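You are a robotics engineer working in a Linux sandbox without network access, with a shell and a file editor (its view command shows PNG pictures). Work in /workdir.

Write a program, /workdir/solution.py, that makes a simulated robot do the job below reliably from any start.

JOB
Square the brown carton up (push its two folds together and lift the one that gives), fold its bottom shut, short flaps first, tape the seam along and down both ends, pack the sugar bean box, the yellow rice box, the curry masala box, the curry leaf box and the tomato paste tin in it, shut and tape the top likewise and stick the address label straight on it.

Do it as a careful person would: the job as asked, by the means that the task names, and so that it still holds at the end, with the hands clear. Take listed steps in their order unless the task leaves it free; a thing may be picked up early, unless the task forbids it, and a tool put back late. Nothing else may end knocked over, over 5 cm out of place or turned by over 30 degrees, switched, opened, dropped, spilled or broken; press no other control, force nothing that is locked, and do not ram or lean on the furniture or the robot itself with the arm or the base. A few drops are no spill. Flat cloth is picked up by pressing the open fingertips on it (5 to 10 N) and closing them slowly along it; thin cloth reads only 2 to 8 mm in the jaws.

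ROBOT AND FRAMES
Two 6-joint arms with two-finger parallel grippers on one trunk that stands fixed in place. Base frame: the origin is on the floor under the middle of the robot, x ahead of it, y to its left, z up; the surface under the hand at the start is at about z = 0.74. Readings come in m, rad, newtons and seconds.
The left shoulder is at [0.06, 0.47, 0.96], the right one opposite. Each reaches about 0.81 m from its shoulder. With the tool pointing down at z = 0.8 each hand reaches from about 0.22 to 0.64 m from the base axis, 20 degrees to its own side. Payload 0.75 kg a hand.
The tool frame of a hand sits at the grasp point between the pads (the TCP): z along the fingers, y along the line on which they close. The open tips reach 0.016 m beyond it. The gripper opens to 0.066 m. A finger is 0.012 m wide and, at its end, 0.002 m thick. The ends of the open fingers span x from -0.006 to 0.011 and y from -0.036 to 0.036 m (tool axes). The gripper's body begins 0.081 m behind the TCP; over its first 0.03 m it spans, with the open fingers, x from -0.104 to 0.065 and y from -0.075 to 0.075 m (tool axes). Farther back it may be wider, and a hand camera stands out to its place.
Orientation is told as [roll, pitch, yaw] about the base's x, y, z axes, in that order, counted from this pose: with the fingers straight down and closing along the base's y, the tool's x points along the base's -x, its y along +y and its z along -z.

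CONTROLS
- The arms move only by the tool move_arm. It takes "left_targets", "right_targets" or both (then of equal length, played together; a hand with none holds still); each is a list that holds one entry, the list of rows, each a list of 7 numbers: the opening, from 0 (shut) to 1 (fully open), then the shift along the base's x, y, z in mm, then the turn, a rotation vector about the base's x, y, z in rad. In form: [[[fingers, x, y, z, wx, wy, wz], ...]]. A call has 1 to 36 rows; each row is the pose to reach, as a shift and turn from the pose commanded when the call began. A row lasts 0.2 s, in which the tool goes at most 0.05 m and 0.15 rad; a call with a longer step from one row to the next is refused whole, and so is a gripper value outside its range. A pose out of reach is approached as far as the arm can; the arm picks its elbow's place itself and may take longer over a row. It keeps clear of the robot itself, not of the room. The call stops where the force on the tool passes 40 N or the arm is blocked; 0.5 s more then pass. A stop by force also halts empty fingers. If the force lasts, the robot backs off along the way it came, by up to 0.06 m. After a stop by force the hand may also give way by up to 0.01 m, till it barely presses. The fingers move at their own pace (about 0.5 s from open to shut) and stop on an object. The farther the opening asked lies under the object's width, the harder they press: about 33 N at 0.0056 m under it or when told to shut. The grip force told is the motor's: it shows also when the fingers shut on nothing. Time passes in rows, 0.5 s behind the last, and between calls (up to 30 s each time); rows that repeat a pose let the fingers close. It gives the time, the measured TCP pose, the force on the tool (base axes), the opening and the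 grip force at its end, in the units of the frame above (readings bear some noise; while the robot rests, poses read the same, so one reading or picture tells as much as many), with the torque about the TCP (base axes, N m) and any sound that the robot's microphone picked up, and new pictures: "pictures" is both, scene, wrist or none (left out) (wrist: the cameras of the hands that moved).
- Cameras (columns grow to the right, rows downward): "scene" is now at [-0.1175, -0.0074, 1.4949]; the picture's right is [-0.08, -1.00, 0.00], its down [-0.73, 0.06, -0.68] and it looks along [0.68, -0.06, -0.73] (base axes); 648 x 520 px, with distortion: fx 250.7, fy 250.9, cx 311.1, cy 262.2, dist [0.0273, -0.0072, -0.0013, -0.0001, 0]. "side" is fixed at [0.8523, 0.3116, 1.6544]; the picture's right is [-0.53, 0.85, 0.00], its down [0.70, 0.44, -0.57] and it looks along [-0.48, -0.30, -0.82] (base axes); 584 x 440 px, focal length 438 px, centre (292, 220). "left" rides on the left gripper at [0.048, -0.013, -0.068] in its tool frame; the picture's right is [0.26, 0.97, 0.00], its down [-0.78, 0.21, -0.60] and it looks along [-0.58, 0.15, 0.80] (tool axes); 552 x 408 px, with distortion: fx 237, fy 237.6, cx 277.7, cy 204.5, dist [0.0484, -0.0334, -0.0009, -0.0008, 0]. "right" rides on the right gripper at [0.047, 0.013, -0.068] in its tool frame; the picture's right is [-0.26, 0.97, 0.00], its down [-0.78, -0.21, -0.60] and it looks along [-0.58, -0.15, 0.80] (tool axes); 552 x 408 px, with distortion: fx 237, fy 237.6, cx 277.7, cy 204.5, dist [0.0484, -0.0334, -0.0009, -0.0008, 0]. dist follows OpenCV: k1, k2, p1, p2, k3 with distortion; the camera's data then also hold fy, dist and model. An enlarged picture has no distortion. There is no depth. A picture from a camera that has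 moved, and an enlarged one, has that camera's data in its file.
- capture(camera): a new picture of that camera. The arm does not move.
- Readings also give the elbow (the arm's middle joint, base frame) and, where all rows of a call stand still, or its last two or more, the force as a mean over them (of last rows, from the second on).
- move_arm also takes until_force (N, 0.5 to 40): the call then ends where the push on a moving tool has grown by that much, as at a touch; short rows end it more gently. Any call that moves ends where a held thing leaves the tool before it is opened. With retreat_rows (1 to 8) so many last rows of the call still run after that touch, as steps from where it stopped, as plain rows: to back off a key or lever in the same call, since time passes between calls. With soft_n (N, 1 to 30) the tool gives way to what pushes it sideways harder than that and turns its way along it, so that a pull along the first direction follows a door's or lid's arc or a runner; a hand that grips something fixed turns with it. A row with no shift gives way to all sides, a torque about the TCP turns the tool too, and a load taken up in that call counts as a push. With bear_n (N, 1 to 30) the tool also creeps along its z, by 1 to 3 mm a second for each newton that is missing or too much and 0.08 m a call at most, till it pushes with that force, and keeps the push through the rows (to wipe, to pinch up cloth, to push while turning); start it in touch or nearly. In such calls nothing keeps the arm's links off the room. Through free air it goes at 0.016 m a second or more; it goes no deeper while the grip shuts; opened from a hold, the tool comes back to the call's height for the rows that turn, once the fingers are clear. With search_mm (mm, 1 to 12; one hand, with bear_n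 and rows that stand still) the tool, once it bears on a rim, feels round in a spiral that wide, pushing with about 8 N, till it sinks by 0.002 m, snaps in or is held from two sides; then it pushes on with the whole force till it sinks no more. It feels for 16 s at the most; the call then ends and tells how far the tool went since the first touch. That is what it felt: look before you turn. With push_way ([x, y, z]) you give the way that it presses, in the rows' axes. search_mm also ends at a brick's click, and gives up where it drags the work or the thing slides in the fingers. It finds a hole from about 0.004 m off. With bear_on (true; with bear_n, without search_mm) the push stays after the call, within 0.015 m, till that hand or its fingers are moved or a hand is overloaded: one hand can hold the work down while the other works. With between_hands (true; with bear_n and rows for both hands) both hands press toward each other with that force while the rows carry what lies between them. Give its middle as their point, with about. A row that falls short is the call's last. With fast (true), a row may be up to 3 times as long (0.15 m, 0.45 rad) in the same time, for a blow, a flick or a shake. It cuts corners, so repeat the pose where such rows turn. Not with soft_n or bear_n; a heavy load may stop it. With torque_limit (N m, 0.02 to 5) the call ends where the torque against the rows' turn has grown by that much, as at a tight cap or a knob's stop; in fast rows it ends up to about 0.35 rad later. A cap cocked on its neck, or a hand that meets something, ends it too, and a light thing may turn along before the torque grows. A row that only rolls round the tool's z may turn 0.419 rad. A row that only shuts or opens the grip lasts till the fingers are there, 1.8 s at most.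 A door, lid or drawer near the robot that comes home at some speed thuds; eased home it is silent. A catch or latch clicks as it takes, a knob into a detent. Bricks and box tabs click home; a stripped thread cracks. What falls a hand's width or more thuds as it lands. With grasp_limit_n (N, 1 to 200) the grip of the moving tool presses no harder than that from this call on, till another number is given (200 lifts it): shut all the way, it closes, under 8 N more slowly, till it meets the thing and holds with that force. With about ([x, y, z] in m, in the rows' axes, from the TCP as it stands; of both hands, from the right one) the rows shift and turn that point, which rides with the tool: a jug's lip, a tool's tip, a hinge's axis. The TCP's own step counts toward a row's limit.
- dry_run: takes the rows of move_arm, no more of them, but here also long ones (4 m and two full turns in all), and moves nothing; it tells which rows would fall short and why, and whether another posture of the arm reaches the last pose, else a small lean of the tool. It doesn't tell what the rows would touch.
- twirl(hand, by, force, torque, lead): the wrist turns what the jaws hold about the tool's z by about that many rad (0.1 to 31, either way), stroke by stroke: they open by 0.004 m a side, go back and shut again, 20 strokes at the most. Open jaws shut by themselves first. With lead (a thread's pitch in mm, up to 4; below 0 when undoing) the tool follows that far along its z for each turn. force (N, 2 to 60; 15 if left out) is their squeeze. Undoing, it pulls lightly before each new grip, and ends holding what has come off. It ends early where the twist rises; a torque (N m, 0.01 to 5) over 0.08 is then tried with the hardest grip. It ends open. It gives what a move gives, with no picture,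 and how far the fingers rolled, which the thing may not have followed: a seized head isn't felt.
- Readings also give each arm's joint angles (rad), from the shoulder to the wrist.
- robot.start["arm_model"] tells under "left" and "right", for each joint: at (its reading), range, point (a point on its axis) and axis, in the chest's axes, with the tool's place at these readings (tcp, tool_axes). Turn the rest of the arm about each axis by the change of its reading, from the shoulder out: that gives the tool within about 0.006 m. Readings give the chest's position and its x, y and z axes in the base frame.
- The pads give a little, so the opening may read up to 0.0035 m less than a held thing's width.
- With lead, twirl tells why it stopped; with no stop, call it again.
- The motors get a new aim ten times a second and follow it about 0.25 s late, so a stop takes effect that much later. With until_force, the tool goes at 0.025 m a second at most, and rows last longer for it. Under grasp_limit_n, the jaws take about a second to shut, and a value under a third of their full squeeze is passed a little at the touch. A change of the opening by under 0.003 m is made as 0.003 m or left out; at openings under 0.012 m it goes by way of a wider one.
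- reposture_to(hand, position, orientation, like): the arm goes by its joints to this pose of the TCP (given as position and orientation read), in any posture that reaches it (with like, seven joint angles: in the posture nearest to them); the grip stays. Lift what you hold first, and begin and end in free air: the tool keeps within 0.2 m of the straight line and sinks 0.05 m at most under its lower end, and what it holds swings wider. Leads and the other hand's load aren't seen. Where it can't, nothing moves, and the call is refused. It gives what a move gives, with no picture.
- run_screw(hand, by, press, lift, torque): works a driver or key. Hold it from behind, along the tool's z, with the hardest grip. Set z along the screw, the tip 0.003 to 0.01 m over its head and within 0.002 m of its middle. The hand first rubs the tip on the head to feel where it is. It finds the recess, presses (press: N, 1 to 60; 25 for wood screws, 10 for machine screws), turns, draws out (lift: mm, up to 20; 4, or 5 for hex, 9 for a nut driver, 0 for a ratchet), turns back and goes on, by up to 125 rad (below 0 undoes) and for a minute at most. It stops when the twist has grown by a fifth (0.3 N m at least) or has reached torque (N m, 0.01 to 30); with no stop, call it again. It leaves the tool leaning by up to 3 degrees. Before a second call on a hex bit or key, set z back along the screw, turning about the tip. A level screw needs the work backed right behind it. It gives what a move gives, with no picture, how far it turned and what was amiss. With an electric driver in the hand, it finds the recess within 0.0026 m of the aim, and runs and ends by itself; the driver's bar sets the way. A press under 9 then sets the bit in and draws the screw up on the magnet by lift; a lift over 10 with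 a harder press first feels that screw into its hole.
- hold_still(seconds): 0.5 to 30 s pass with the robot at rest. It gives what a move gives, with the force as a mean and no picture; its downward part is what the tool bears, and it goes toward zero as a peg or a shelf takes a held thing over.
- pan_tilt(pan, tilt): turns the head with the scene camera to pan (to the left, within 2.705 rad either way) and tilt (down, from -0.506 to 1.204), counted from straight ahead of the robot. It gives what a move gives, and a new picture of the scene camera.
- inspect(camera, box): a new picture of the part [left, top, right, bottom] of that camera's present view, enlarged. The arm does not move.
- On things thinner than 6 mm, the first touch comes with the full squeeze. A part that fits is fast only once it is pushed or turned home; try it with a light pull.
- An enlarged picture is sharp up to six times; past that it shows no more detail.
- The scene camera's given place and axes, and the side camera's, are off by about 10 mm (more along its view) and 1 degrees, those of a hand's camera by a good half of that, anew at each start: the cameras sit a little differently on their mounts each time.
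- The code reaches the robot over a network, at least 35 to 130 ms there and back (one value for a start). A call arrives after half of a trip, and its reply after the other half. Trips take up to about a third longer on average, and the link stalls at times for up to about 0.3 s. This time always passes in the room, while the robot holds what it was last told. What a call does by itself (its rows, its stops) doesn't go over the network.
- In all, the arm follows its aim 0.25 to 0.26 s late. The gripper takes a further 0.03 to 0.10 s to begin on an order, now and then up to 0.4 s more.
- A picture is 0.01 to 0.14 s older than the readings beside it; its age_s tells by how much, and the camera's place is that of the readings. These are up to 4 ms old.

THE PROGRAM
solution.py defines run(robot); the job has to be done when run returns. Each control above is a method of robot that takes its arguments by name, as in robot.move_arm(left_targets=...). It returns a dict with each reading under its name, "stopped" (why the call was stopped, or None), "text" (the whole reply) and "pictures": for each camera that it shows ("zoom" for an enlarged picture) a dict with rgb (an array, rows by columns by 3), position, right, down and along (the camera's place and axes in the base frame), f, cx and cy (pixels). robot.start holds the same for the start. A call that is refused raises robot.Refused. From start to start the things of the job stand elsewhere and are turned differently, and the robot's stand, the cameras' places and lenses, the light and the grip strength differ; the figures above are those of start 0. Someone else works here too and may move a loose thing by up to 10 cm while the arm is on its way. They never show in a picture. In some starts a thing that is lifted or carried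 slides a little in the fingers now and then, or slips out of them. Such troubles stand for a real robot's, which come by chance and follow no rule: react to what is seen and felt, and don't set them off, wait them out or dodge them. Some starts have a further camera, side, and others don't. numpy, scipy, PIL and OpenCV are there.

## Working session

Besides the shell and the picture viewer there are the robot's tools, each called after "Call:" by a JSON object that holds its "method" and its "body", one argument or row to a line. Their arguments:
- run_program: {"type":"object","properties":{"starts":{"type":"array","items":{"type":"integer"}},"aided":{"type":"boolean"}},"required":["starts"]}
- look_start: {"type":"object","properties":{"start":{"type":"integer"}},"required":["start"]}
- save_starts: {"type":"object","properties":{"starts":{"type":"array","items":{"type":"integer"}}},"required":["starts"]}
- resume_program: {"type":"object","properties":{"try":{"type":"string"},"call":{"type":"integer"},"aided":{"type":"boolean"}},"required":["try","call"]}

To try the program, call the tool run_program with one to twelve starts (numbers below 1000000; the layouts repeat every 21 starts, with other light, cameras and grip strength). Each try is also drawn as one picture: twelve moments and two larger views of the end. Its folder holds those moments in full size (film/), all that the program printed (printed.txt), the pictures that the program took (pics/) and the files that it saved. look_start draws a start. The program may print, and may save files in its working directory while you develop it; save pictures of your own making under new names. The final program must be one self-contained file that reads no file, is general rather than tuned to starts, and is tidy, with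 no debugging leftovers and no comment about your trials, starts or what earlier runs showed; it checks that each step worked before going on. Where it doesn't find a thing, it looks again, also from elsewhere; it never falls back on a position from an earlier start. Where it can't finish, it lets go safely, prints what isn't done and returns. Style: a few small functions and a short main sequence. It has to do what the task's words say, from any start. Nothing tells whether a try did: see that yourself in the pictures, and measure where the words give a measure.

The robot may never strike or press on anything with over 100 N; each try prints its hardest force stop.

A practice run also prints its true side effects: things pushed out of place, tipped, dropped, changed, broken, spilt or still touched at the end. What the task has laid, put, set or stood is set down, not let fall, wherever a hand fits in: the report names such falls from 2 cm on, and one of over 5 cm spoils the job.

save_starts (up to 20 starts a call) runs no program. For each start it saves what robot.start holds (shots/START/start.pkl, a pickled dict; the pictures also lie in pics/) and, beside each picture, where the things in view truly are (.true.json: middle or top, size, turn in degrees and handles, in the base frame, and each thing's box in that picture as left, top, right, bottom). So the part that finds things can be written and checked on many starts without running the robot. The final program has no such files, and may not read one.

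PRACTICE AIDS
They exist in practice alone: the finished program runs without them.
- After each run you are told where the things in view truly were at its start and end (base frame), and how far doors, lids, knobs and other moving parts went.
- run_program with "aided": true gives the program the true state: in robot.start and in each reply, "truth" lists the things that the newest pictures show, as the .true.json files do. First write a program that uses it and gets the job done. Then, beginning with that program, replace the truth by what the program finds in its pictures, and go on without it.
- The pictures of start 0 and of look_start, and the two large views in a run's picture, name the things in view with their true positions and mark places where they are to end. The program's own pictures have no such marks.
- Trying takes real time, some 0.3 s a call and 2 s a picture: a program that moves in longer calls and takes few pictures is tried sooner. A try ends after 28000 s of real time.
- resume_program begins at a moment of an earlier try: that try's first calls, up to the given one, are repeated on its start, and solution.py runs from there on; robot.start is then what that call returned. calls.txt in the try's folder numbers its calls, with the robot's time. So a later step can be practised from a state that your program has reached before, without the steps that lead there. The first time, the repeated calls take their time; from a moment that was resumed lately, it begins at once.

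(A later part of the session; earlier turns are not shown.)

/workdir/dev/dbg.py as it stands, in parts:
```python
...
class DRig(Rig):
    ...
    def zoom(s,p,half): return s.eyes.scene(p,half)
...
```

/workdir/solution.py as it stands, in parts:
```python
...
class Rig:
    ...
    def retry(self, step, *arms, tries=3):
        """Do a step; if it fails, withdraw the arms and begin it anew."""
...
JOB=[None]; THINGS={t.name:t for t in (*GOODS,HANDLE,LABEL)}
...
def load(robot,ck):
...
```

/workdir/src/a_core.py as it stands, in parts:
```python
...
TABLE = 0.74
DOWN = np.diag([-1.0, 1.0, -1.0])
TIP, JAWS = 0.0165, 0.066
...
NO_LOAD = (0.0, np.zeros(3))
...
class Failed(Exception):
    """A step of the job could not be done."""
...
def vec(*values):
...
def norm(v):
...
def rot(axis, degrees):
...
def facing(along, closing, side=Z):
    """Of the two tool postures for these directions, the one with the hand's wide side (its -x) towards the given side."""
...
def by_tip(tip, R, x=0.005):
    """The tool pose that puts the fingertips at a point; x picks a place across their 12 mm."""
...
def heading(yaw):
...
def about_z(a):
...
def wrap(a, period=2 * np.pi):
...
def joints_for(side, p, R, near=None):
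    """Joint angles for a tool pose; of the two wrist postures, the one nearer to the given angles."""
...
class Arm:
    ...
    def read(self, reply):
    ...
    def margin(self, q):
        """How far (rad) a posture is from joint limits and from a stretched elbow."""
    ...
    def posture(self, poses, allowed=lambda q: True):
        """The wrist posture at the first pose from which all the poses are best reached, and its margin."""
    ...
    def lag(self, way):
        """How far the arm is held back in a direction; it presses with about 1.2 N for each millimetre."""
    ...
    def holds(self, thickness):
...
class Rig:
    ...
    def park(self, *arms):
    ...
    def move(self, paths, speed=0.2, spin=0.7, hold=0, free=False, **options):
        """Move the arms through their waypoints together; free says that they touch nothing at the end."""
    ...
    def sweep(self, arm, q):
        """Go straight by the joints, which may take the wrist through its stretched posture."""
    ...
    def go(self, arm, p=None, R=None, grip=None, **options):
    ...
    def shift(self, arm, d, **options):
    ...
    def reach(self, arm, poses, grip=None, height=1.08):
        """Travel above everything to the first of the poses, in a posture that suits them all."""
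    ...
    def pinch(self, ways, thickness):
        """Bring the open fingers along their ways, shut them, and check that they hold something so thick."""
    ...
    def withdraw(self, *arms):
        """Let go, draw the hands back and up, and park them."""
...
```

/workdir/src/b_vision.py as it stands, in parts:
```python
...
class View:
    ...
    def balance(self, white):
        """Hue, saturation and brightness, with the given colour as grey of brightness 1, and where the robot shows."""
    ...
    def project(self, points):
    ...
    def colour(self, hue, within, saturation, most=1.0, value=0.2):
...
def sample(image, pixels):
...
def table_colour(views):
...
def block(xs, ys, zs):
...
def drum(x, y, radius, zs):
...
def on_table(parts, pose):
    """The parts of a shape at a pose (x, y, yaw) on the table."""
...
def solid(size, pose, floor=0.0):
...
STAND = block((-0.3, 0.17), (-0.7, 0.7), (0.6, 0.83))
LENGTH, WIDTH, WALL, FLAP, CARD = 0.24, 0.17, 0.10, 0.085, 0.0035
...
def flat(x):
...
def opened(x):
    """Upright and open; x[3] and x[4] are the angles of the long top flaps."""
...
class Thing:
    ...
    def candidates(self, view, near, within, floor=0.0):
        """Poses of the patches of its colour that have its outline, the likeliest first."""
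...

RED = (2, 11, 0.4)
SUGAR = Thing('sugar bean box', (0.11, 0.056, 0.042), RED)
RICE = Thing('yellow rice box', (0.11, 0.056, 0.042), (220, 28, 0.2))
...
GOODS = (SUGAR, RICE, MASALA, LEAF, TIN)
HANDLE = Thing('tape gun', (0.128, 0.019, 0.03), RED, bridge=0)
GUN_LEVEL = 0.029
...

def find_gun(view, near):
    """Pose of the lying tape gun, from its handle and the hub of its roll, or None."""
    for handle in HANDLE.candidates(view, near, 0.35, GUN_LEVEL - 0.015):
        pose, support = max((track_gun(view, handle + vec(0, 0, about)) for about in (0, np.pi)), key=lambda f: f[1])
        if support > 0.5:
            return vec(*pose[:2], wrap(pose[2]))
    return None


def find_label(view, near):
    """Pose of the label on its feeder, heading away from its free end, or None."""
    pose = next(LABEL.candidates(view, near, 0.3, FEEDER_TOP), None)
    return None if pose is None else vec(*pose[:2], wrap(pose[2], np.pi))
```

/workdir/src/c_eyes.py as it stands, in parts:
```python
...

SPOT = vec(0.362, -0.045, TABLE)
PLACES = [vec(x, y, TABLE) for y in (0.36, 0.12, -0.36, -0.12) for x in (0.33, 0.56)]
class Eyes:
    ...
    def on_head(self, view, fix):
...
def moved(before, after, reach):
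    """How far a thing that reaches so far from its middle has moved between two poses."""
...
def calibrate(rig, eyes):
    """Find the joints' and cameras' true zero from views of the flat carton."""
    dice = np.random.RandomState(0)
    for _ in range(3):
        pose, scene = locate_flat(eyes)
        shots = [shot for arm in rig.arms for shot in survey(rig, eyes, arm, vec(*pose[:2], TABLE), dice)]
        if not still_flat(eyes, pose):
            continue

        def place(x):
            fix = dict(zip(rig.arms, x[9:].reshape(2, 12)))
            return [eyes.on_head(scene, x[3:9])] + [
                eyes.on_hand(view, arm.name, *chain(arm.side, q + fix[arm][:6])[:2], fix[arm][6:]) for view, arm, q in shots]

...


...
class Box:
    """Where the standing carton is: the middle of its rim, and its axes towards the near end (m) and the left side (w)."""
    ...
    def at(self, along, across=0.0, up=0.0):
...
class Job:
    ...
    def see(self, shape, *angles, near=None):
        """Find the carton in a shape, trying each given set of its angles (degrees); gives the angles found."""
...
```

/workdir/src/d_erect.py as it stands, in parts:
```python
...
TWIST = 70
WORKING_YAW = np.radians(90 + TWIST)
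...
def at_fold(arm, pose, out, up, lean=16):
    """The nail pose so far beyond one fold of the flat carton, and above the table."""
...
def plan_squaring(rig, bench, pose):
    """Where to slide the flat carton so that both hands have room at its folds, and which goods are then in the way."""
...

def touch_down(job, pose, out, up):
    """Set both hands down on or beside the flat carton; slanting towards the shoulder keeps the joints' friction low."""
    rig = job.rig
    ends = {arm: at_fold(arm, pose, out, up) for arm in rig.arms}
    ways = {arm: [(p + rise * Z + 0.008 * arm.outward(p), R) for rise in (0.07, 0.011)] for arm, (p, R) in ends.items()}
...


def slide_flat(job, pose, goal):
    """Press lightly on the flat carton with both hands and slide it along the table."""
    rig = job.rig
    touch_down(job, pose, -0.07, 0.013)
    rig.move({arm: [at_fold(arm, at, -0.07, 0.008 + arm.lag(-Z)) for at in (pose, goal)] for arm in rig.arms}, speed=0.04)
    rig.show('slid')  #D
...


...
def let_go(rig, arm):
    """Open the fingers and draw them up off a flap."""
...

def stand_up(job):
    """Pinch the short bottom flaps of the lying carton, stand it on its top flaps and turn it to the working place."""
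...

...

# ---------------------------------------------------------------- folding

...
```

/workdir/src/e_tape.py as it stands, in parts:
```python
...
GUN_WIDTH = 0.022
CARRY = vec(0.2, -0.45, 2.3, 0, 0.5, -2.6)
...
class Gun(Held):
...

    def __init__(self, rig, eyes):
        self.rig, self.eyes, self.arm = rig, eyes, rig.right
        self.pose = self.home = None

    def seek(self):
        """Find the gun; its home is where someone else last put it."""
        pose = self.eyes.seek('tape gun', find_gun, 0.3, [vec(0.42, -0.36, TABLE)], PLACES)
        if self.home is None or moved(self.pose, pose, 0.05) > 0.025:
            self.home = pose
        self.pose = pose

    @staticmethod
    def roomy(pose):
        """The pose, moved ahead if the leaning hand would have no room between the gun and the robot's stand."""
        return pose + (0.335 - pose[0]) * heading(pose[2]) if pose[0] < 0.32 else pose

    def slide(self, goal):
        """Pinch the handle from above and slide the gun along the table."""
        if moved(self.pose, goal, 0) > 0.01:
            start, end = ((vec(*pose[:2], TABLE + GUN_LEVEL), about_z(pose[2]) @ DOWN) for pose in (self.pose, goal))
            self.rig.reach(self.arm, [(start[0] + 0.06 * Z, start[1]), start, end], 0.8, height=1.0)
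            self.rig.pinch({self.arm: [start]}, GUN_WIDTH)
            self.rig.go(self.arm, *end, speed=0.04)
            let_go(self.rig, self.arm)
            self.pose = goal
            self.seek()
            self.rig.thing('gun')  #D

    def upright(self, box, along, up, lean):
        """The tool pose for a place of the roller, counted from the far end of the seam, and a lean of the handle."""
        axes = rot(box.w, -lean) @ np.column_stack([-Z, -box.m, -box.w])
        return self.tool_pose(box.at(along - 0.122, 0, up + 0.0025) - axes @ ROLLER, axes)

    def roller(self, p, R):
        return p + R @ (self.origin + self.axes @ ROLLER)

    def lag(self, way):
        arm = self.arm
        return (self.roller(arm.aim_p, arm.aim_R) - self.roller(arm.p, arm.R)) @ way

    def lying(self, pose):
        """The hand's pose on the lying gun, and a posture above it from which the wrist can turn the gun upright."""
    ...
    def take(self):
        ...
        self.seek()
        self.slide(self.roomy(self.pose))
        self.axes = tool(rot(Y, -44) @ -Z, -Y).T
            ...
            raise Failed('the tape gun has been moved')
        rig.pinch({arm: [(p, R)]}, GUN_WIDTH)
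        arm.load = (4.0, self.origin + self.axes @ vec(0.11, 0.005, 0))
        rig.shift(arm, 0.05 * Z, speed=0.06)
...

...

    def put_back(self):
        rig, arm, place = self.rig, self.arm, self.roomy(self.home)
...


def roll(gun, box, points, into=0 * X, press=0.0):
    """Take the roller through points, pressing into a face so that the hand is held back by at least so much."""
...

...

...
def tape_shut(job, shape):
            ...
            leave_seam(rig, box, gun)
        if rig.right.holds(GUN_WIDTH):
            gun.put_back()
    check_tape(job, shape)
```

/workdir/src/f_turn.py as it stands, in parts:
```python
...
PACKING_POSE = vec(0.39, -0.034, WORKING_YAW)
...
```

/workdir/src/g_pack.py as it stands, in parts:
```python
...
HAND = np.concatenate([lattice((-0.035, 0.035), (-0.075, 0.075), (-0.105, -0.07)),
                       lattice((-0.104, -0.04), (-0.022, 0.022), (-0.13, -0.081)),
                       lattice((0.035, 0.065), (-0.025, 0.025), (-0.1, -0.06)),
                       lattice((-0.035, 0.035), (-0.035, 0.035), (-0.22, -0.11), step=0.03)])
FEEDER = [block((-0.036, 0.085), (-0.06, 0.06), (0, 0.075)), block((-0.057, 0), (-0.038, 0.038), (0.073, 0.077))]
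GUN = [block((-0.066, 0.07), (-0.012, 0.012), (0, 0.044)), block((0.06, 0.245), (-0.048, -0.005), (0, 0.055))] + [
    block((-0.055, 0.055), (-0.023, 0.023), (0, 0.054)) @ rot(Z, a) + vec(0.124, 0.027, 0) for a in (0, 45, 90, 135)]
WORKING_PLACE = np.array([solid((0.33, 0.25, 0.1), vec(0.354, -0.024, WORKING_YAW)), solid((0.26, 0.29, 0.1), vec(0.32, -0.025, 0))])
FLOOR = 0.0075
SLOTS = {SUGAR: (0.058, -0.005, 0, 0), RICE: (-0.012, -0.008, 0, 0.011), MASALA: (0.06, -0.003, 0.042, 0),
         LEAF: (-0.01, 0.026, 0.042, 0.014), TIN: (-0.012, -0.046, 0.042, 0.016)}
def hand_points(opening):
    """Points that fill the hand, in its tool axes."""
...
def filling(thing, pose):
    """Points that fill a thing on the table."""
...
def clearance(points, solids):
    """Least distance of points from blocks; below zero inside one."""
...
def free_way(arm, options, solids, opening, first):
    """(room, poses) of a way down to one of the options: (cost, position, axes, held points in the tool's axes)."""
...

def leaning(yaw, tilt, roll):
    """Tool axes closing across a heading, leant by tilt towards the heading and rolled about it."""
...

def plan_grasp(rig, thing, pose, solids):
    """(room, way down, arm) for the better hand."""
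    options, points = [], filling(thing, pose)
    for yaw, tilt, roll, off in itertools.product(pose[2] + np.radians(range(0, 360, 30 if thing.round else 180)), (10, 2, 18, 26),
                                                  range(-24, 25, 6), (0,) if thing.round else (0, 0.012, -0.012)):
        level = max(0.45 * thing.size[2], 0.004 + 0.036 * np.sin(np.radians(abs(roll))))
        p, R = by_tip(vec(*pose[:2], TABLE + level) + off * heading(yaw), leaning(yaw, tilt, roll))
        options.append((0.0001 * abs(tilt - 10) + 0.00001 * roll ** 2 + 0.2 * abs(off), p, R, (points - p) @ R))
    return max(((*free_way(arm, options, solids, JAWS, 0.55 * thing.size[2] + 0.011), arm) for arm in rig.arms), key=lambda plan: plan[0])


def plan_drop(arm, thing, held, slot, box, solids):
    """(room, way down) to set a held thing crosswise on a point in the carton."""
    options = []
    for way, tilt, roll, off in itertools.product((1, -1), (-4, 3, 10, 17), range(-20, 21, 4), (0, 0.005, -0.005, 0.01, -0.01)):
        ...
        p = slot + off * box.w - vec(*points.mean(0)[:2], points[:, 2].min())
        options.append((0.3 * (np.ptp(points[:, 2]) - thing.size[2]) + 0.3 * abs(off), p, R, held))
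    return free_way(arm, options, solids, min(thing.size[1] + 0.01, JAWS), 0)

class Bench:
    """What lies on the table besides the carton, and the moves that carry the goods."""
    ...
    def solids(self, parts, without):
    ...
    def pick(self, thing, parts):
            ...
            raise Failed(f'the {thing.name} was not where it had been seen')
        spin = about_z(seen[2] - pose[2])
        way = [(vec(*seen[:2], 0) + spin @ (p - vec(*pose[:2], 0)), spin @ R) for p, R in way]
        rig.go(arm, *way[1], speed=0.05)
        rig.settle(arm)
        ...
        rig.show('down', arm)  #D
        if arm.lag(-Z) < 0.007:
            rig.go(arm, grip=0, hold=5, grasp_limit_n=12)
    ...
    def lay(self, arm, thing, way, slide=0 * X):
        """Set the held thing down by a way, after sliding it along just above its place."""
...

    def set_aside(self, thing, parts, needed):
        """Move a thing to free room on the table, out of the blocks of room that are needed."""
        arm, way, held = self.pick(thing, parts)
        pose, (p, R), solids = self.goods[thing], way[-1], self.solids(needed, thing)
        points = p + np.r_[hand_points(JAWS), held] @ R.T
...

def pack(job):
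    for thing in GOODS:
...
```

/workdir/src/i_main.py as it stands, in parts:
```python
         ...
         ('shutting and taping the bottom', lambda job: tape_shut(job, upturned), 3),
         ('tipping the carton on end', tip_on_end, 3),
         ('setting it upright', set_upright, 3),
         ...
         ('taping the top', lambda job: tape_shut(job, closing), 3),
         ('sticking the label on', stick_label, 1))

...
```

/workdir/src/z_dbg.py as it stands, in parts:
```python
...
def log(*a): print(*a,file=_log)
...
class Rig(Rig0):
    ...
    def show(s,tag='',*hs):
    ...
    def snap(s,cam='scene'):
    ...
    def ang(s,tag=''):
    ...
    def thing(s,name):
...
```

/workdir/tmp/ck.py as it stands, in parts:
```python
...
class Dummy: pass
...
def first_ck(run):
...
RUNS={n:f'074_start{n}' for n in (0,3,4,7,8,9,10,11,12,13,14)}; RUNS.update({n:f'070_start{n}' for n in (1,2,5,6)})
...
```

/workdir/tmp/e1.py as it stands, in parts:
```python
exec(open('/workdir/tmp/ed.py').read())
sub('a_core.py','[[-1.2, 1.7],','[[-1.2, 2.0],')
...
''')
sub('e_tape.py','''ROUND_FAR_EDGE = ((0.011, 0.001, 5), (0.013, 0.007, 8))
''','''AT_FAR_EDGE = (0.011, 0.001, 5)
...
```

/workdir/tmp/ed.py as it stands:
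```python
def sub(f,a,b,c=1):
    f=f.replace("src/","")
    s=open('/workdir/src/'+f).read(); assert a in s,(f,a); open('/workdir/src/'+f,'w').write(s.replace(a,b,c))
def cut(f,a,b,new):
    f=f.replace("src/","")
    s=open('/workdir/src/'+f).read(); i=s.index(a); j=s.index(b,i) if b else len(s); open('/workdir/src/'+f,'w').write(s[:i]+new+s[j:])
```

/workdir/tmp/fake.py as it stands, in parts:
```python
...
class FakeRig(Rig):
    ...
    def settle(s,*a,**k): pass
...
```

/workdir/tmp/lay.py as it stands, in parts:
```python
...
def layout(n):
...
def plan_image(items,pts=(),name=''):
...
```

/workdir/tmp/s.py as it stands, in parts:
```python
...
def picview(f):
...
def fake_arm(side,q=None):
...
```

```bash
cd /workdir; cat > tmp/e2.py <<'E'
exec(open('/workdir/tmp/ed.py').read())
sub('c_eyes.py','SPOT = vec(0.362, -0.045, TABLE)','SPOT = vec(0.388, -0.052, TABLE)')
# sliding with upright fingers
sub('d_erect.py','def touch_down(job, pose, out, up):','def touch_down(job, pose, *place):')
sub('d_erect.py','ends = {arm: at_fold(arm, pose, out, up) for arm in rig.arms}','ends = {arm: at_fold(arm, pose, *place) for arm in rig.arms}')
sub('d_erect.py','''    """Press lightly on the flat carton with both hands and slide it along the table."""''','''    """Press lightly on the flat carton and slide it along the table; only upright fingers touch it with their rubber."""''')
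sub('d_erect.py','touch_down(job, pose, -0.07, 0.013)','touch_down(job, pose, -0.07, 0.013, 3)')
sub('d_erect.py','at_fold(arm, at, -0.07, 0.008 + arm.lag(-Z))','at_fold(arm, at, -0.07, 0.008 + arm.lag(-Z), 3)')
cut('d_erect.py','def stand_up(job):','# ---------------------------------------------------------------- folding','''def plan_standing(rig, pose):
    """Both hands' ways from the short bottom flaps of the lying carton till it stands, and the left hand's way on from there."""
    centre, yaw = vec(*pose[:2], TABLE), pose[2]
    u, n = heading(yaw), heading(yaw + np.pi / 2)

    def carried(arm, share, clear, twist=0):
        Q = rot(Z, (-90 - np.degrees(yaw)) * share + twist) @ rot(u, -90 * share)
        middle = centre + (stand - centre) * share + (SPOT - stand) * twist / TWIST
        up = clear + 0.136 * np.sin(share * np.pi / 2) + 0.0885 * np.cos(share * np.pi / 2)
        return middle + up * Z + Q @ (arm.side * u * (LENGTH + CARD) / 2 - 0.114 * n + min(0.035, pitch / 700) * Z), Q @ R

    steps = [(0, 0)] + [(share, 0.055 - 0.04 * share) for share in np.linspace(0, 1, 7)] + [(1, 0)]
    for x, pitch in itertools.product(np.arange(0.385, 0.26, -0.015), (33, 26, 20, 14)):
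        stand, R = vec(x, -0.025, TABLE), facing(rot(u, -pitch) @ n, u)
        ways = {arm: [(carried(arm, 0, 0)[0] - 0.05 * R[:, 2], R)] + [carried(arm, *step) for step in steps] for arm in rig.arms}
        twist = [carried(rig.left, 1, 0, degrees) for degrees in np.linspace(0, TWIST, 10)]
        if (min(rig.left.posture(ways[rig.left] + twist)[1], rig.right.posture(ways[rig.right])[1]) > 0.1
                and all(clearance(way[k][0] + HAND @ R.T, STAND[None]) > 0.012 for way in ways.values() for k in (0, 1))):
            log('pitch', pitch, round(x, 3))  #D
            return ways, twist
    raise Failed('the lying carton is out of reach')


def stand_up(job):
    """Pinch the short bottom flaps of the lying carton, stand it on its top flaps and turn it to the working place."""
    rig, (left, right) = job.rig, job.rig.arms
    job.see(tube)
    ways, twist = plan_standing(rig, job.carton)
    rig.reach(left, ways[left] + twist, 0.6)
    rig.reach(right, ways[right], 0.6)
    rig.pinch({arm: way[1:2] for arm, way in ways.items()}, CARD)
    rig.move({arm: way[2:] for arm, way in ways.items()}, speed=0.1, spin=0.5)
    rig.show('stood'); rig.snap(); rig.ang()  #D
    let_go(rig, right)
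    rig.snap(); rig.ang()  #D
    rig.move({left: twist}, speed=0.1, spin=0.5)
    rig.snap(); rig.ang()  #D
    let_go(rig, left)
    job.carton = vec(*SPOT[:2], WORKING_YAW)


''')
sub('g_pack.py',"WORKING_PLACE = np.array([solid((0.33, 0.25, 0.1), vec(0.354, -0.024, WORKING_YAW)), solid((0.26, 0.29, 0.1), vec(0.32, -0.025, 0))])",
"WORKING_PLACE = np.array([solid((0.35, 0.25, 0.1), vec(0.362, -0.026, WORKING_YAW)), solid((0.31, 0.29, 0.1), vec(0.345, -0.025, 0))])")
# grasps
cut('g_pack.py','def plan_grasp(','def plan_drop(','''def plan_grasp(rig, thing, pose, solids):
    """(room, way down, arm) for the better hand. A rolled hand goes down till its lower finger touches the table."""
    options, points = [], filling(thing, pose)
    for yaw, tilt, roll, off in itertools.product(pose[2] + np.radians(range(0, 360, 30 if thing.round else 180)), (10, 2, 18, 26, 40),
                                                  range(-24, 25, 6), (0,) if thing.round else (0, 0.012, -0.012)):
        level = max(0.45 * thing.size[2] - 0.0004 * abs(roll), 0.033 * np.sin(np.radians(abs(roll))) + 0.006 * np.sin(np.radians(tilt)) - 0.001)
        p, R = by_tip(vec(*pose[:2], TABLE + level) + off * heading(yaw), leaning(yaw, tilt, roll))
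        cost = 0.0001 * abs(tilt - 10) + 0.006 * (tilt > 30) + 0.00001 * roll ** 2 + 0.2 * abs(off)
        options.append((cost, p, R, (points - p) @ R))
    plans = [(*free_way(arm, options, solids, JAWS, 0.55 * thing.size[2] + 0.016), arm) for arm in rig.arms]
    return max(plans, key=lambda plan: plan[0] - 0.01 * norm(plan[2].shoulder[:2] - pose[:2]))


''')
sub('g_pack.py','''        options.append((0.3 * (np.ptp(points[:, 2]) - thing.size[2]) + 0.3 * abs(off), p, R, held))
''','''        slant = np.ptp(points[:, 2]) - thing.size[2]
        if slant < 0.028:
            options.append((0.3 * slant + 0.3 * abs(off), p, R, held))
''')
sub('g_pack.py','if arm.lag(-Z) < 0.007:','if arm.lag(-Z) < 0.009:')
cut('g_pack.py','    def set_aside(self','def pack(job)','''    def lay_aside(self, arm, thing, way, held, parts, needed=()):
        """Set the held thing down where it and the hand have room, out of the blocks of room that are needed."""
        pose, (p, R), solids = self.goods[thing], way[-1], self.solids(parts, thing)
        needed = np.array([*needed, *solids, *on_table([GUN_ROOM], self.gun.pose)])
        alike = [at for other, at in self.goods.items() if other is not thing and other.colour == thing.colour]
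        hand, best = hand_points(JAWS), (-1, pose, (p, R))
        for x, y, spin in itertools.product(np.arange(0.32, 0.59, 0.02), np.arange(0.2, 0.53, 0.02), (0, 45, -45, 90)):
            goal = vec(x, -arm.side * y, pose[2] + np.radians(spin))
            end, own = carried_along((p, R), pose, goal), filling(thing, goal)
            cost = 0.02 * moved(pose, goal, 0.05) + 0.02 * any(norm((at - goal)[:2]) < 0.16 for at in alike)
            room = min(clearance(own, needed), 0.57 - np.abs(own[:, 1]).max(), 0.03)
            if room - cost > best[0] and all(arm.margin(joints_for(arm.side, end[0] + up * Z, end[1])) > 0.15 for up in (0, 0.2)):
                room = min(room, 2 * clearance(end[0] + hand @ end[1].T, solids))
                best = max(best, (room - cost, goal, end), key=lambda b: b[0])
        _, goal, (p, R) = best
        log('aside', goal, round(best[0], 3))  #D
        self.lay(arm, thing, [(p + 0.2 * Z, R), (p, R)])
        self.goods[thing] = goal

    def set_aside(self, thing, parts, needed):
        arm, way, held = self.pick(thing, parts)
        self.lay_aside(arm, thing, way, held, [*parts, *opened(np.r_[PACKING_POSE, -0.6, -0.6])], needed)


def put_in(job, thing):
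    bench, (along, across, up, slide) = job.bench, SLOTS[thing]
    job.see(opened, (-35, -35))
    box, parts = Box(job.carton, FLOOR), opened(job.carton)
    arm, way_back, held = bench.pick(thing, parts)
    room, way = plan_drop(arm, thing, held, box.at(along, across, up), box, np.array(parts))
    log('drop', round(room, 4))  #D
    try:
        if room < -0.003:
            raise Failed(f'there is no room to put the {thing.name} in')
        bench.lay(arm, thing, way, slide * box.m)
    except Failed:
        if arm.holds(thing.size[1]):
            job.rig.shift(arm, max(way_back[0][0][2] - arm.p[2], 0) * Z, speed=0.08)
            bench.lay_aside(arm, thing, way_back, held, parts)
        raise
    del bench.goods[thing]


''')
sub('g_pack.py','self.lay_aside(arm, thing, way, held, [','self.lay_aside(arm, thing, way[-1], [')
sub('g_pack.py','arm, way, held = self.pick(thing, parts)\n        self.lay_aside','arm, way, _ = self.pick(thing, parts)\n        self.lay_aside')
sub('g_pack.py','bench.lay_aside(arm, thing, way_back, held, parts)','bench.lay_aside(arm, thing, way_back[-1], parts)')
sub('g_pack.py','def lay_aside(self, arm, thing, way, held, parts, needed=()):','def lay_aside(self, arm, thing, grasp, parts, needed=()):')
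sub('g_pack.py','pose, (p, R), solids = self.goods[thing], way[-1], self.solids(parts, thing)','pose, solids = self.goods[thing], self.solids(parts, thing)')
sub('g_pack.py','(-1, pose, (p, R))','(-1, pose, grasp)')
sub('g_pack.py','carried_along((p, R), pose, goal)','carried_along(grasp, pose, goal)')
sub('g_pack.py','''        spin = about_z(seen[2] - pose[2])
        way = [(vec(*seen[:2], 0) + spin @ (p - vec(*pose[:2], 0)), spin @ R) for p, R in way]
''','''        self.goods[thing], way = seen, [carried_along(step, pose, seen) for step in way]
''')
sub('g_pack.py','def leaning(yaw','''def carried_along(hand, before, after):
    """The pose of a hand that keeps its place on a thing whose pose on the table changes."""
    spin = about_z(after[2] - before[2])
    return vec(*after[:2], 0) + spin @ (hand[0] - vec(*before[:2], 0)), spin @ hand[1]


def leaning(yaw''')
sub('g_pack.py','WORKING_PLACE = ','GUN_ROOM = block((-0.17, 0.25), (-0.07, 0.08), (0, 0.1))\nWORKING_PLACE = ')
E
python3 tmp/e2.py && cat > tmp/t6.py <<'E'
exec(open('/workdir/tmp/lay.py').read())
import time
rig=Dummy(); rig.left,rig.right=rig.arms=fake_arm(-1),fake_arm(1)
for c in ((.326,.003,-85.5),(.3456,.0554,-88.4),(.3684,.0079,-88.8),(.3783,-.0743,-82.6),(.388,.0191,-77.7),(.4351,.077,-90.5),(.477,.04,-103),(.506,-.036,-86)):
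    try:
        w,t=plan_standing(rig,vec(c[0],c[1],np.radians(c[2]))); print(c,'pitch',round(np.degrees(np.arcsin(-w[rig.left][0][1][2,2]))),'end',w[rig.left][-1][0])
    except Failed as e: print(c,e)
ims=[]
for n in range(20):
    pose,gun,label,goods=layout(n); b=Bench(rig,None,Dummy()); b.gun.pose,b.label,b.goods=gun,label,dict(goods)
    t=time.time(); goal,way=plan_squaring(rig,b,pose); b.lay=lambda *a:None; out=[]
    needed=[solid((0.41,0.27,0.1),pose),solid((0.52,0.28,0.1),goal),*WORKING_PLACE]
    for th in filter(way.__contains__,GOODS):
        def pick(thing,parts):
            room,w,arm=plan_grasp(rig,thing,b.goods[thing],b.solids(parts,thing)); out.append(f'{thing.name.split()[1]}:{arm.name[0]}{room:.3f}'); return arm,w,None
        b.pick=pick; b.set_aside(th,flat(pose),needed)
    parts=opened(np.r_[PACKING_POSE,-.6,-.6]); rooms=[]; left=dict(b.goods)
    for th in GOODS:
        rooms.append(round(float(plan_grasp(rig,th,b.goods[th],b.solids(parts,th))[0]),3)); del b.goods[th]
    print(n,(goal-pose)[:2],np.degrees(goal-pose)[2].round(),out,rooms,round(time.time()-t,1))
    ims.append(plan_image([(flat(goal),(0,120,200)),(WORKING_PLACE,(200,200,200)),(on_table(GUN,gun)+on_table(FEEDER,label),(0,0,0)),([solid(t.size,p) for t,p in goods.items()],(190,190,190)),([solid(t.size,p) for t,p in left.items()],(255,0,0))],name=str(n))[30:270])
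cv2.imwrite('tmp/m.png',cv2.resize(np.vstack([np.hstack(ims[i:i+4]) for i in range(0,20,4)]),None,fx=.75,fy=.75,interpolation=cv2.INTER_AREA))
E
python3 tmp/t6.py
```

```text
(0.326, 0.003, -85.5) the lying carton is out of reach
(0.3456, 0.0554, -88.4) the lying carton is out of reach
(0.3684, 0.0079, -88.8) the lying carton is out of reach
(0.3783, -0.0743, -82.6) the lying carton is out of reach
(0.388, 0.0191, -77.7) the lying carton is out of reach
(0.4351, 0.077, -90.5) pitch 26 end [0.375 0.097 0.99 ]
(0.477, 0.04, -103) pitch 20 end [0.399 0.097 0.99 ]
(0.506, -0.036, -86) pitch 14 end [0.405 0.097 0.99 ]
0 [0.   0.04] -5.0 ['bean:l0.010', 'masala:l0.010'] [0.01, 0.01, 0.01, 0.01, 0.01] 7.3
1 [0. 0.] 0.0 ['bean:l0.010'] [0.01, 0.01, 0.01, 0.01, 0.01] 6.7
2 [0.   0.02] -10.0 [] [0.01, 0.01, 0.01, 0.01, 0.01] 4.3
3 [ 0.02 -0.02] 0.0 [] [0.01, 0.01, 0.01, 0.01, 0.01] 4.2
4 [0.02 0.06] -10.0 [] [0.01, 0.01, 0.003, 0.01, 0.01] 4.1
5 [-0.04 -0.04] -15.0 [] [0.01, 0.01, 0.01, 0.01, 0.01] 4.3
6 [0. 0.] 0.0 [] [0.01, 0.01, 0.01, 0.01, 0.01] 4.4
7 [0.02 0.02] 10.0 [] [0.01, 0.01, 0.01, 0.01, 0.01] 3.9
8 [-0.02  0.02] -10.0 [] [0.01, 0.01, 0.01, 0.01, 0.01] 4.1
9 [-0.04  0.06] -5.0 ['bean:l0.010'] [0.01, 0.01, 0.01, 0.01, 0.01] 6.3
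10 [0.04 0.  ] 10.0 [] [0.01, 0.01, 0.01, 0.01, 0.01] 4.3
11 [0. 0.] 0.0 [] [0.01, 0.01, 0.01, 0.01, 0.01] 4.4
12 [-0.04  0.02] 0.0 [] [0.01, 0.01, 0.01, 0.01, 0.01] 4.4
13 [0. 0.] 0.0 [] [0.01, 0.01, 0.01, 0.008, 0.01] 6.7
14 [0. 0.] 0.0 [] [0.01, 0.01, 0.01, 0.009, 0.01] 4.3
15 [-0.02  0.  ] 0.0 ['masala:l0.010'] [0.002, 0.01, 0.01, 0.01, 0.01] 7.6
16 [-0.02  0.02] -5.0 ['bean:l0.010', 'paste:r0.010'] [0.01, 0.01, 0.01, 0.01, 0.01] 10.0
17 [0. 0.] 0.0 [] [0.01, 0.01, 0.01, 0.01, 0.01] 5.1
18 [0.   0.04] -15.0 ['masala:l0.010'] [0.01, 0.01, 0.01, 0.01, 0.01] 6.3
19 [0. 0.] 0.0 [] [0.01, 0.01, 0.01, 0.01, 0.01] 4.5
```

View /workdir/tmp/m.png

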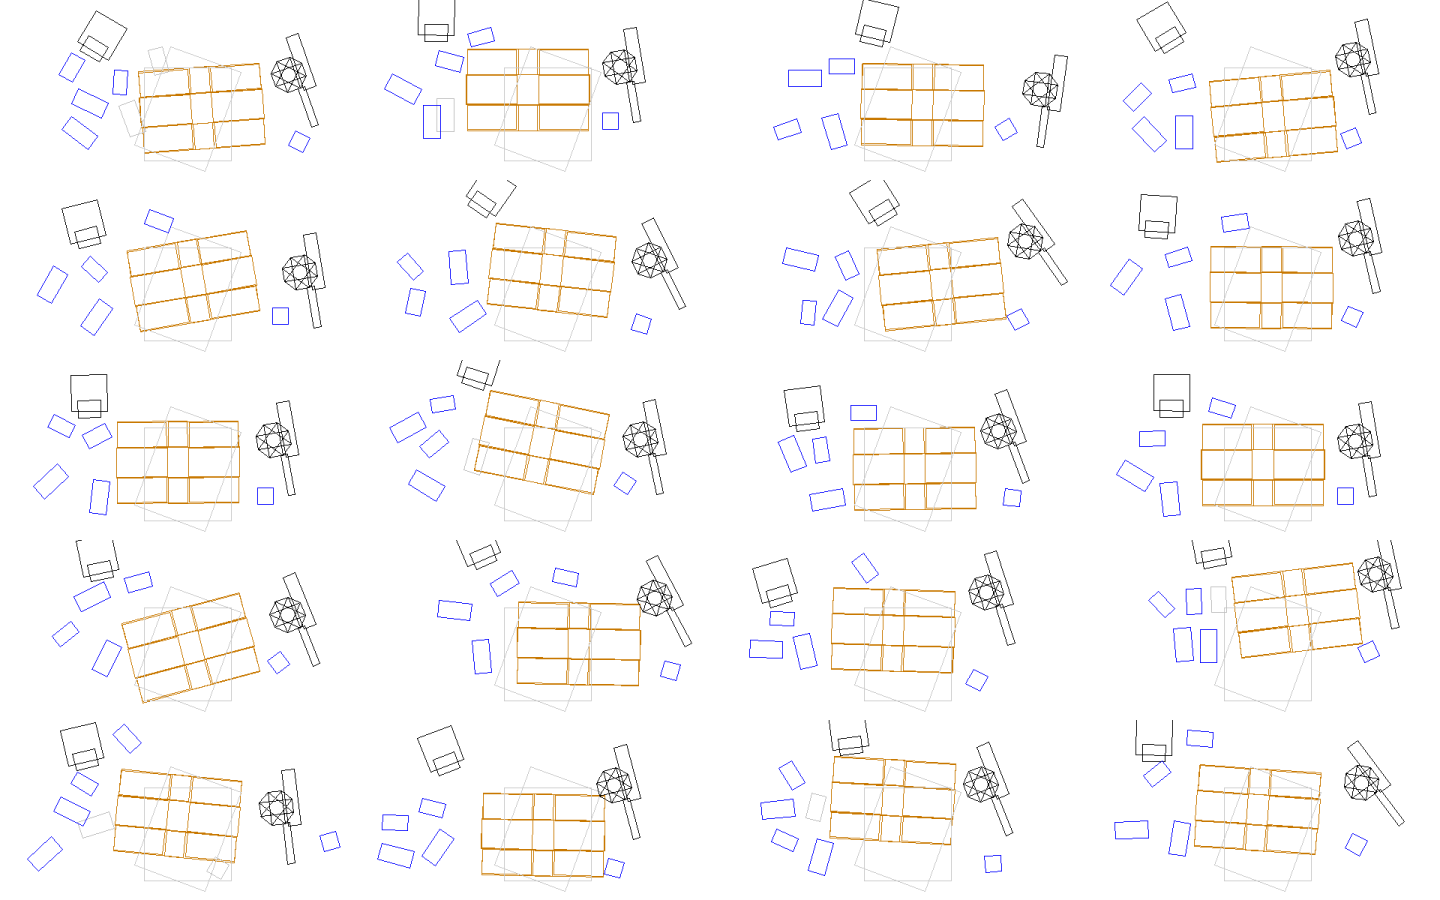

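```bash
cd /workdir; grep -c "def plan_standing\|def lay_aside" src/d_erect.py src/g_pack.py; cat > tmp/t7.py <<'E'
exec(open('/workdir/tmp/s.py').read())
for c in ((.326,.003,-85.5),(.3456,.0554,-88.4),(.3684,.0079,-88.8),(.3783,-.0743,-82.6),(.388,.0191,-77.7),(.4351,.077,-90.5)):
    centre,yaw=vec(*c[:2],TABLE),np.radians(c[2]); u,n=heading(yaw),heading(yaw+np.pi/2); out=[]
    for pitch in (38,33,26,20,14):
        R=facing(rot(u,-pitch)@n,u)
        out.append(round(float(min(clearance(centre+.0885*Z+s*u*.122-.114*n+min(.035,pitch/700)*Z-b*R[:,2]+HAND@R.T,STAND[None]) for s in (1,-1) for b in (0,.05))),3))
    print(c,out)
E
python3 tmp/t7.py
```

```text
src/d_erect.py:1
src/g_pack.py:1
(0.326, 0.003, -85.5) [0.019, 0.012, 0.001, -0.013, -0.03]
(0.3456, 0.0554, -88.4) [0.019, 0.012, 0.001, -0.013, -0.026]
(0.3684, 0.0079, -88.8) [0.019, 0.012, 0.001, -0.007, -0.022]
(0.3783, -0.0743, -82.6) [0.019, 0.012, 0.001, -0.01, -0.023]
(0.388, 0.0191, -77.7) [0.019, 0.012, 0.001, -0.01, -0.023]
(0.4351, 0.077, -90.5) [0.054, 0.045, 0.031, 0.012, -0.008]
```

```bash
cd /workdir; cat > tmp/e3.py <<'E'
exec(open('/workdir/tmp/ed.py').read())
sub('d_erect.py','STAND[None]) > 0.012','STAND[None]) > 0.006')
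cut('b_vision.py','def find_gun(','def find_label(','''def find_gun(view, near):
    """Pose of the lying tape gun and the side that is up (1: the red hub of its roll, -1: its plate), or None."""
    def share(pose, side, radius, colour):
        pixels = view.project(on_table([drum(0.124, 0.027 * side, radius, (0.053,))], pose)[0])
        return sample(view.colour(*colour), pixels).mean()

    for handle in HANDLE.candidates(view, near, 0.35, GUN_LEVEL - 0.015):
        poses = [vec(*handle[:2], wrap(handle[2] + about)) for about in (0, np.pi)]
        for pose, support in (track_gun(view, pose) for pose in poses):
            if support > 0.5 and share(pose, 1, 0.028, RED) > 0.7:
                return pose, 1
        for pose in poses:
            if share(pose, -1, 0.046, TAPE) > 0.25 and 0.1 < share(pose, -1, 0.03, RED) < 0.6:
                return pose, -1
    return None


''')
sub('b_vision.py','RED = (2, 11, 0.4)\n','RED, TAPE = (2, 11, 0.4), (28, 11, 0.58)\n')
cut('e_tape.py','    def __init__(self, rig, eyes):','    def upright(self','''    def __init__(self, rig, eyes):
        self.rig, self.eyes, self.arm = rig, eyes, rig.right
        self.pose = self.home = self.side = None
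        self.touched = False

    def seek(self):
        """Find the gun; its home is where someone else last put it."""
        last = vec(0.42, -0.36, TABLE) if self.pose is None else on_table([0.06 * X], self.pose)[0]
        pose, self.side = self.eyes.seek('tape gun', find_gun, 0.3, [last], PLACES[::-1])
        if self.home is None or (not self.touched and moved(self.pose, pose, 0.05) > 0.025):
            self.home = pose
        self.pose, self.touched = pose, False
        log('gun lies', pose, self.side, 'home', self.home); self.rig.thing('gun')  #D

    @staticmethod
    def roomy(pose):
        """The pose, moved ahead if the leaning hand would have no room between the gun and the robot's stand."""
        return pose + (0.335 - pose[0]) * heading(pose[2]) if pose[0] < 0.32 else pose

    def lead_by_handle(self, way, speed):
        """Pinch the handle from above at the first pose of a way, either way round, follow the way and let go."""
        rig, arm = self.rig, self.arm
        ways = [[(p, R @ about_z(about)) for p, R in [(way[0][0] + 0.06 * Z, way[0][1])] + way] for about in (0, np.pi)]
        way = max(ways, key=lambda way: min(arm.posture(way)[1], 0.2))
        rig.reach(arm, way, 0.8, height=1.03)
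        self.touched = True
        rig.pinch({arm: way[1:2]}, GUN_WIDTH)
        rig.move({arm: way[2:]}, speed=speed, spin=0.5)
        rig.show('led', arm); rig.snap(); rig.thing('gun')  #D
        let_go(rig, arm)
        self.seek()

    def turn_over(self, goal):
        """Lift the gun by its handle's end till it hangs, turn it, and tip it over its roller to lie hub up, heading for the goal."""
        def hand(at, yaw, lean=0):
            return at, about_z(yaw) @ rot(Y, -lean) @ DOWN

        length, start = 0.283, on_table([vec(-0.04, 0, GUN_LEVEL)], self.pose)[0]
        end = on_table([vec((0.28 - goal[0]) / np.cos(goal[2]), 0, GUN_LEVEL)], goal)[0]
        half_turn = np.pi * (self.side < 0)
        arc = [hand(end + length * ((1 - np.cos(a)) * heading(goal[2]) + (np.sin(a) - 0.1 * np.sin(a) ** 4) * Z), goal[2], 25 * np.sin(a))
               for a in np.radians(np.linspace(90, 0, 10))]
        arc = [(p, R @ about_z(half_turn)) for p, R in arc]
        high, spin = TABLE + length + 0.05, wrap(goal[2] + half_turn - self.pose[2])
        middle = vec(*(start + arc[0][0])[:2] / 2, high)
        ways = [[hand(start, self.pose[2]), hand(vec(*start[:2], high), self.pose[2])]
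                + [hand(middle, self.pose[2] + t * angle) for t in (0.25, 0.5, 0.75, 1)] + [(vec(*arc[0][0][:2], high), arc[0][1])] + arc
                for angle in (spin, spin - np.sign(spin) * 2 * np.pi)]
        self.lead_by_handle(min(ways, key=lambda way: 0), 0.07)

    def bring(self, goal):
        """Get the lying gun to a pose, hub up."""
        if self.side < 0 or abs(wrap(goal[2] - self.pose[2])) > 0.7:
            self.turn_over(goal)
        if self.side > 0 and moved(self.pose, goal, 0.05) > 0.015:
            self.lead_by_handle([(vec(*pose[:2], TABLE + GUN_LEVEL), about_z(pose[2]) @ DOWN) for pose in (self.pose, goal)], 0.04)
        if self.side < 0 or moved(self.pose, goal, 0.05) > 0.025:
            raise Failed('the tape gun did not get to its place')

    def bring_home(self):
        self.seek()
        self.bring(self.home)

''')
sub('e_tape.py','self.slide(self.roomy(self.pose))','self.bring(self.roomy(self.home))')
sub('e_tape.py',"        rig.pinch({arm: [(p, R)]}, GUN_WIDTH)\n","        self.touched = True\n        rig.pinch({arm: [(p, R)]}, GUN_WIDTH)\n")
cut('e_tape.py','    def put_back(self):','def roll(gun','''    def put_down(self):
        rig, arm = self.rig, self.arm
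        p, R, q = self.lying(self.roomy(self.home))
        rig.sweep(arm, CARRY)
        rig.sweep(arm, q)
        rig.go(arm, p + 0.012 * Z, speed=0.06, free=True)
        rig.settle(arm)
        with contextlib.suppress(Failed):
            rig.go(arm, p - 0.003 * Z, speed=0.03)
            arm.load = NO_LOAD
            rig.go(arm, p)
        arm.load = NO_LOAD
        rig.snap(); rig.thing('gun'); rig.show('down', arm)  #D
        rig.go(arm, grip=0.8, hold=2)
        rig.shift(arm, 0.06 * Z, speed=0.08)
        rig.park(arm)


''')
sub('e_tape.py','''        if rig.right.holds(GUN_WIDTH):
            gun.put_back()
''','''        for _ in range(3):
            if rig.right.holds(GUN_WIDTH):
                with contextlib.suppress(Failed):
                    gun.put_down()
        rig.withdraw()
''')
sub('i_main.py',"""         ('tipping the""","""         ('clearing the tape gun away', lambda job: job.gun.bring_home(), 3),
         ('tipping the""")
sub('i_main.py',"""         ('sticking the""","""         ('putting the tape gun back', lambda job: job.gun.bring_home(), 3),
         ('sticking the""")
E
python3 tmp/e3.py && python3 - <<'E'
exec(open('/workdir/tmp/ed.py').read())
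cut('e_tape.py','        half_turn = np.pi','    def bring(self','''        half_turn, high = np.pi * (self.side < 0), TABLE + length + 0.05
        arc = [hand(end + length * ((1 - np.cos(a)) * heading(goal[2]) + (np.sin(a) - 0.1 * np.sin(a) ** 4) * Z), goal[2], 25 * np.sin(a))
               for a in np.radians(np.linspace(90, 0, 10))]
        middle, spin = vec(*(start + arc[0][0])[:2] / 2, high), wrap(goal[2] + half_turn - self.pose[2])
        self.lead_by_handle([hand(start, self.pose[2]), hand(vec(*start[:2], high), self.pose[2])]
                            + [hand(middle, self.pose[2] + t * spin) for t in (0.25, 0.5, 0.75, 1)]
                            + [(p, R @ about_z(half_turn)) for p, R in [(vec(*arc[0][0][:2], high), arc[0][1])] + arc], 0.07)

''')
E
cat > tmp/t8.py <<'E'
exec(open('/workdir/tmp/fset.py').read())
def look(run,f):
    j=first_ck(run); whole=picview(f'runs/{run}/pics/000_scene.png')
    return j.eyes.on_head(picview(f),j.eyes.fix['scene']).balance(table_colour([whole]))
for k in (587,588,589,601,612,623,639):
    v=look('074_start11',f'runs/074_start11/pics/{k}_zoom.png'); print(k,find_gun(v,vec(.4,-.36,TABLE)))
bad=0
for run in [RUNS[n] for n in range(20)]+[f'080_start{n}' for n in (25,27,30,31,34,35,36,37,38,39,40)]:
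    j=first_ck(run)
    if j is None: continue
    r=None
    for f in sorted(glob.glob(f'runs/{run}/pics/*zoom.png'))[3:7]:
        r=r or find_gun(look(run,f),vec(.42,-.36,TABLE))
    print(run[4:],None if r is None else (r[0].round(2).tolist(),r[1]),end='; ')
E
python3 tmp/t8.py
```

```text
587 None
588 None
589 (array([ 0.308, -0.339,  0.058]), -1)
601 None
612 (array([ 0.291, -0.331,  0.01 ]), -1)
623 (array([ 0.248, -0.329, -0.048]), -1)
639 None
start0 ([0.37, -0.43, 0.33], 1); start1 ([0.38, -0.31, 0.16], 1); start2 ([0.3, -0.48, -0.14], 1); start3 ([0.41, -0.36, 0.21], 1); start4 ([0.3, -0.45, 0.17], 1); start5 ([0.36, -0.45, 0.47], 1); start6 ([0.43, -0.51, 0.61], 1); start7 ([0.41, -0.37, 0.23], 1); start8 ([0.34, -0.36, 0.18], 1); start9 ([0.34, -0.39, 0.2], 1); start10 ([0.38, -0.4, 0.36], 1); start11 ([0.34, -0.37, 0.17], 1); start12 ([0.37, -0.43, 0.38], 1); start13 ([0.43, -0.46, 0.49], 1); start14 ([0.44, -0.35, 0.31], 1); start15 ([0.5, -0.44, 0.21], 1); start16 ([0.31, -0.36, 0.12], 1); start18 ([0.4, -0.34, 0.37], 1); start19 ([0.43, -0.43, 0.63], 1); start25 ([0.3, -0.45, 0.17], 1); start27 ([0.44, -0.51, 0.63], 1); start30 ([0.34, -0.39, 0.2], 1); start31 ([0.38, -0.4, 0.36], 1); start34 ([0.43, -0.46, 0.48], 1); start35 ([0.44, -0.35, 0.31], 1); start36 ([0.5, -0.44, 0.22], 1); start37 ([0.31, -0.36, 0.11], 1); start38 ([0.4, -0.31, 0.27], 1); start39 ([0.41, -0.34, 0.37], 1); start40 ([0.43, -0.43, 0.63], 1); 
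```

```bash
cd /workdir; cat > x.sh <<'E'
#!/bin/bash
# x.sh tmp/exp.py : dev build with an experiment's own run()
cd /workdir; (cat src/[a-z]_*.py; echo "SNAP=1"; cat $1) > solution.py && python3 -m py_compile solution.py
E
chmod +x x.sh; cat > tmp/x1.py <<'E'
def run(robot):
    job,_=load(robot,'080_start34/ck57'); JOB[0]=job; g=job.gun; g.touched=False; g.side=None
    g.seek(); g.side=-1
    job.rig.retry(lambda:g.turn_over(g.home),tries=1)
    job.rig.retry(g.bring_home)
E
./x.sh tmp/x1.py && grep -c "def turn_over" solution.py; cat l.sh sum.sh
```

```text
1
#!/bin/bash
# l.sh [width] [count]
for d in $(ls -d /workdir/runs/* | tail -${2:-1}); do echo $(basename $d) $(date +%H:%M); cut -c1-${1:-170} $d/log.txt; done
#!/bin/bash
# sum.sh run : short summary of the logs
for d in $(ls -d /workdir/runs/$1_* | sort -V); do echo "== $(basename $d)"; grep -E "TROUBLE|FAILED|STOP|DONE|Traceback|Error|label at|^tape|REFUSED|thud${2:+|$2}" $d/log.txt $d/printed.txt -h | cut -c1-170; done
```

Call:
{"method": "resume_program", "body": {
  "try": "080_start34",
  "call": 57,
  "aided": true
}}

```text
start 34: the program ran to its end; ended at 160 s after 43 calls; force stops 0; side effects: none; picture: runs/081_start34/film.png
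truly, at the start (base frame, m): brown carton middle [0.379, -0.044, 0.742], turned -91.0 degrees; sugar bean box middle [0.49, 0.284, 0.761], turned 83.0 degrees; brown carton inside top [0.335, -0.043, 0.828], turned -91.0 degrees; yellow rice box middle [0.336, 0.194, 0.761], turned 5.0 degrees; curry masala box middle [0.58, 0.117, 0.755], turned 121.0 degrees; curry leaf box middle [0.6, -0.086, 0.754], turned 79.0 degrees; tomato paste tin middle [0.289, -0.435, 0.759], turned 74.0 degrees; address label middle [0.697, 0.196, 0.815], turned -67.0 degrees; brown carton back bottom flap middle [0.283, -0.212, 0.752], turned to 0.0 degrees (shut 90.0, open 0.0); brown carton front bottom flap middle [0.285, -0.042, 0.742], turned to 0.0 degrees (shut 90.0, open 0.0); brown carton left bottom flap middle [0.29, -0.007, 0.749], turned to 0.0 degrees (shut 90.0, open 0.0); brown carton back wall middle [0.377, -0.214, 0.752], turned to 178.0 degrees (shut 90.0, open 0.0); brown carton right bottom flap middle [0.286, -0.247, 0.745], turned to -0.0 degrees (shut 90.0, open 0.0); brown carton left wall middle [0.38, -0.009, 0.749], turned to 2.0 degrees (shut 90.0, open 0.0); brown carton left top flap middle [0.47, -0.01, 0.749], turned to 0.0 degrees (shut 90.0, open 0.0); brown carton back top flap middle [0.47, -0.215, 0.752], turned to 0.0 degrees (shut 90.0, open 0.0)
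truly, at the end (base frame, m): brown carton middle [0.379, -0.043, 0.742], turned -91.0 degrees; sugar bean box middle [0.49, 0.284, 0.761], turned 83.0 degrees; brown carton inside top [0.334, -0.043, 0.828], turned -91.0 degrees; yellow rice box middle [0.336, 0.194, 0.761], turned 5.0 degrees; curry masala box middle [0.58, 0.117, 0.755], turned 121.0 degrees; curry leaf box middle [0.6, -0.086, 0.754], turned 79.0 degrees; tomato paste tin middle [0.289, -0.435, 0.759], turned 74.0 degrees; address label middle [0.697, 0.196, 0.815], turned -67.0 degrees; red tape gun middle [0.499, -0.409, 0.769], turned 28.0 degrees; brown carton right bottom flap middle [0.287, -0.248, 0.745], turned to -0.0 degrees (shut 90.0, open 0.0); brown carton back bottom flap middle [0.283, -0.212, 0.752], turned to 0.0 degrees (shut 90.0, open 0.0); brown carton back wall middle [0.377, -0.213, 0.752], turned to 178.0 degrees (shut 90.0, open 0.0); brown carton back top flap middle [0.471, -0.214, 0.752], turned to 0.0 degrees (shut 90.0, open 0.0)
truly, parts that move: brown carton back bottom flap turns from 90 (shut) to 0 (open) degrees: 0 at the start, 0 to 0 on the way, 0 at the end; brown carton front bottom flap turns from 90 (shut) to 0 (open) degrees: 0 at the start, 0 to 0 on the way, 0 at the end; brown carton left bottom flap turns from 90 (shut) to 0 (open) degrees: 0 at the start, 0 to 0 on the way, 0 at the end; brown carton back wall turns from 90 (shut) to 0 (open) degrees: 178 at the start, 178 to 178 on the way, 178 at the end; brown carton right bottom flap turns from 90 (shut) to 0 (open) degrees: -0 at the start, -0 to -0 on the way, -0 at the end; brown carton left wall turns from 90 (shut) to 0 (open) degrees: 2 at the start, 2 to 2 on the way, 2 at the end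; brown carton left top flap turns from 90 (shut) to 0 (open) degrees: 0 at the start, 0 to 0 on the way, 0 at the end; brown carton back top flap turns from 90 (shut) to 0 (open) degrees: 0 at the start, 0 to 0 on the way, 0 at the end
```

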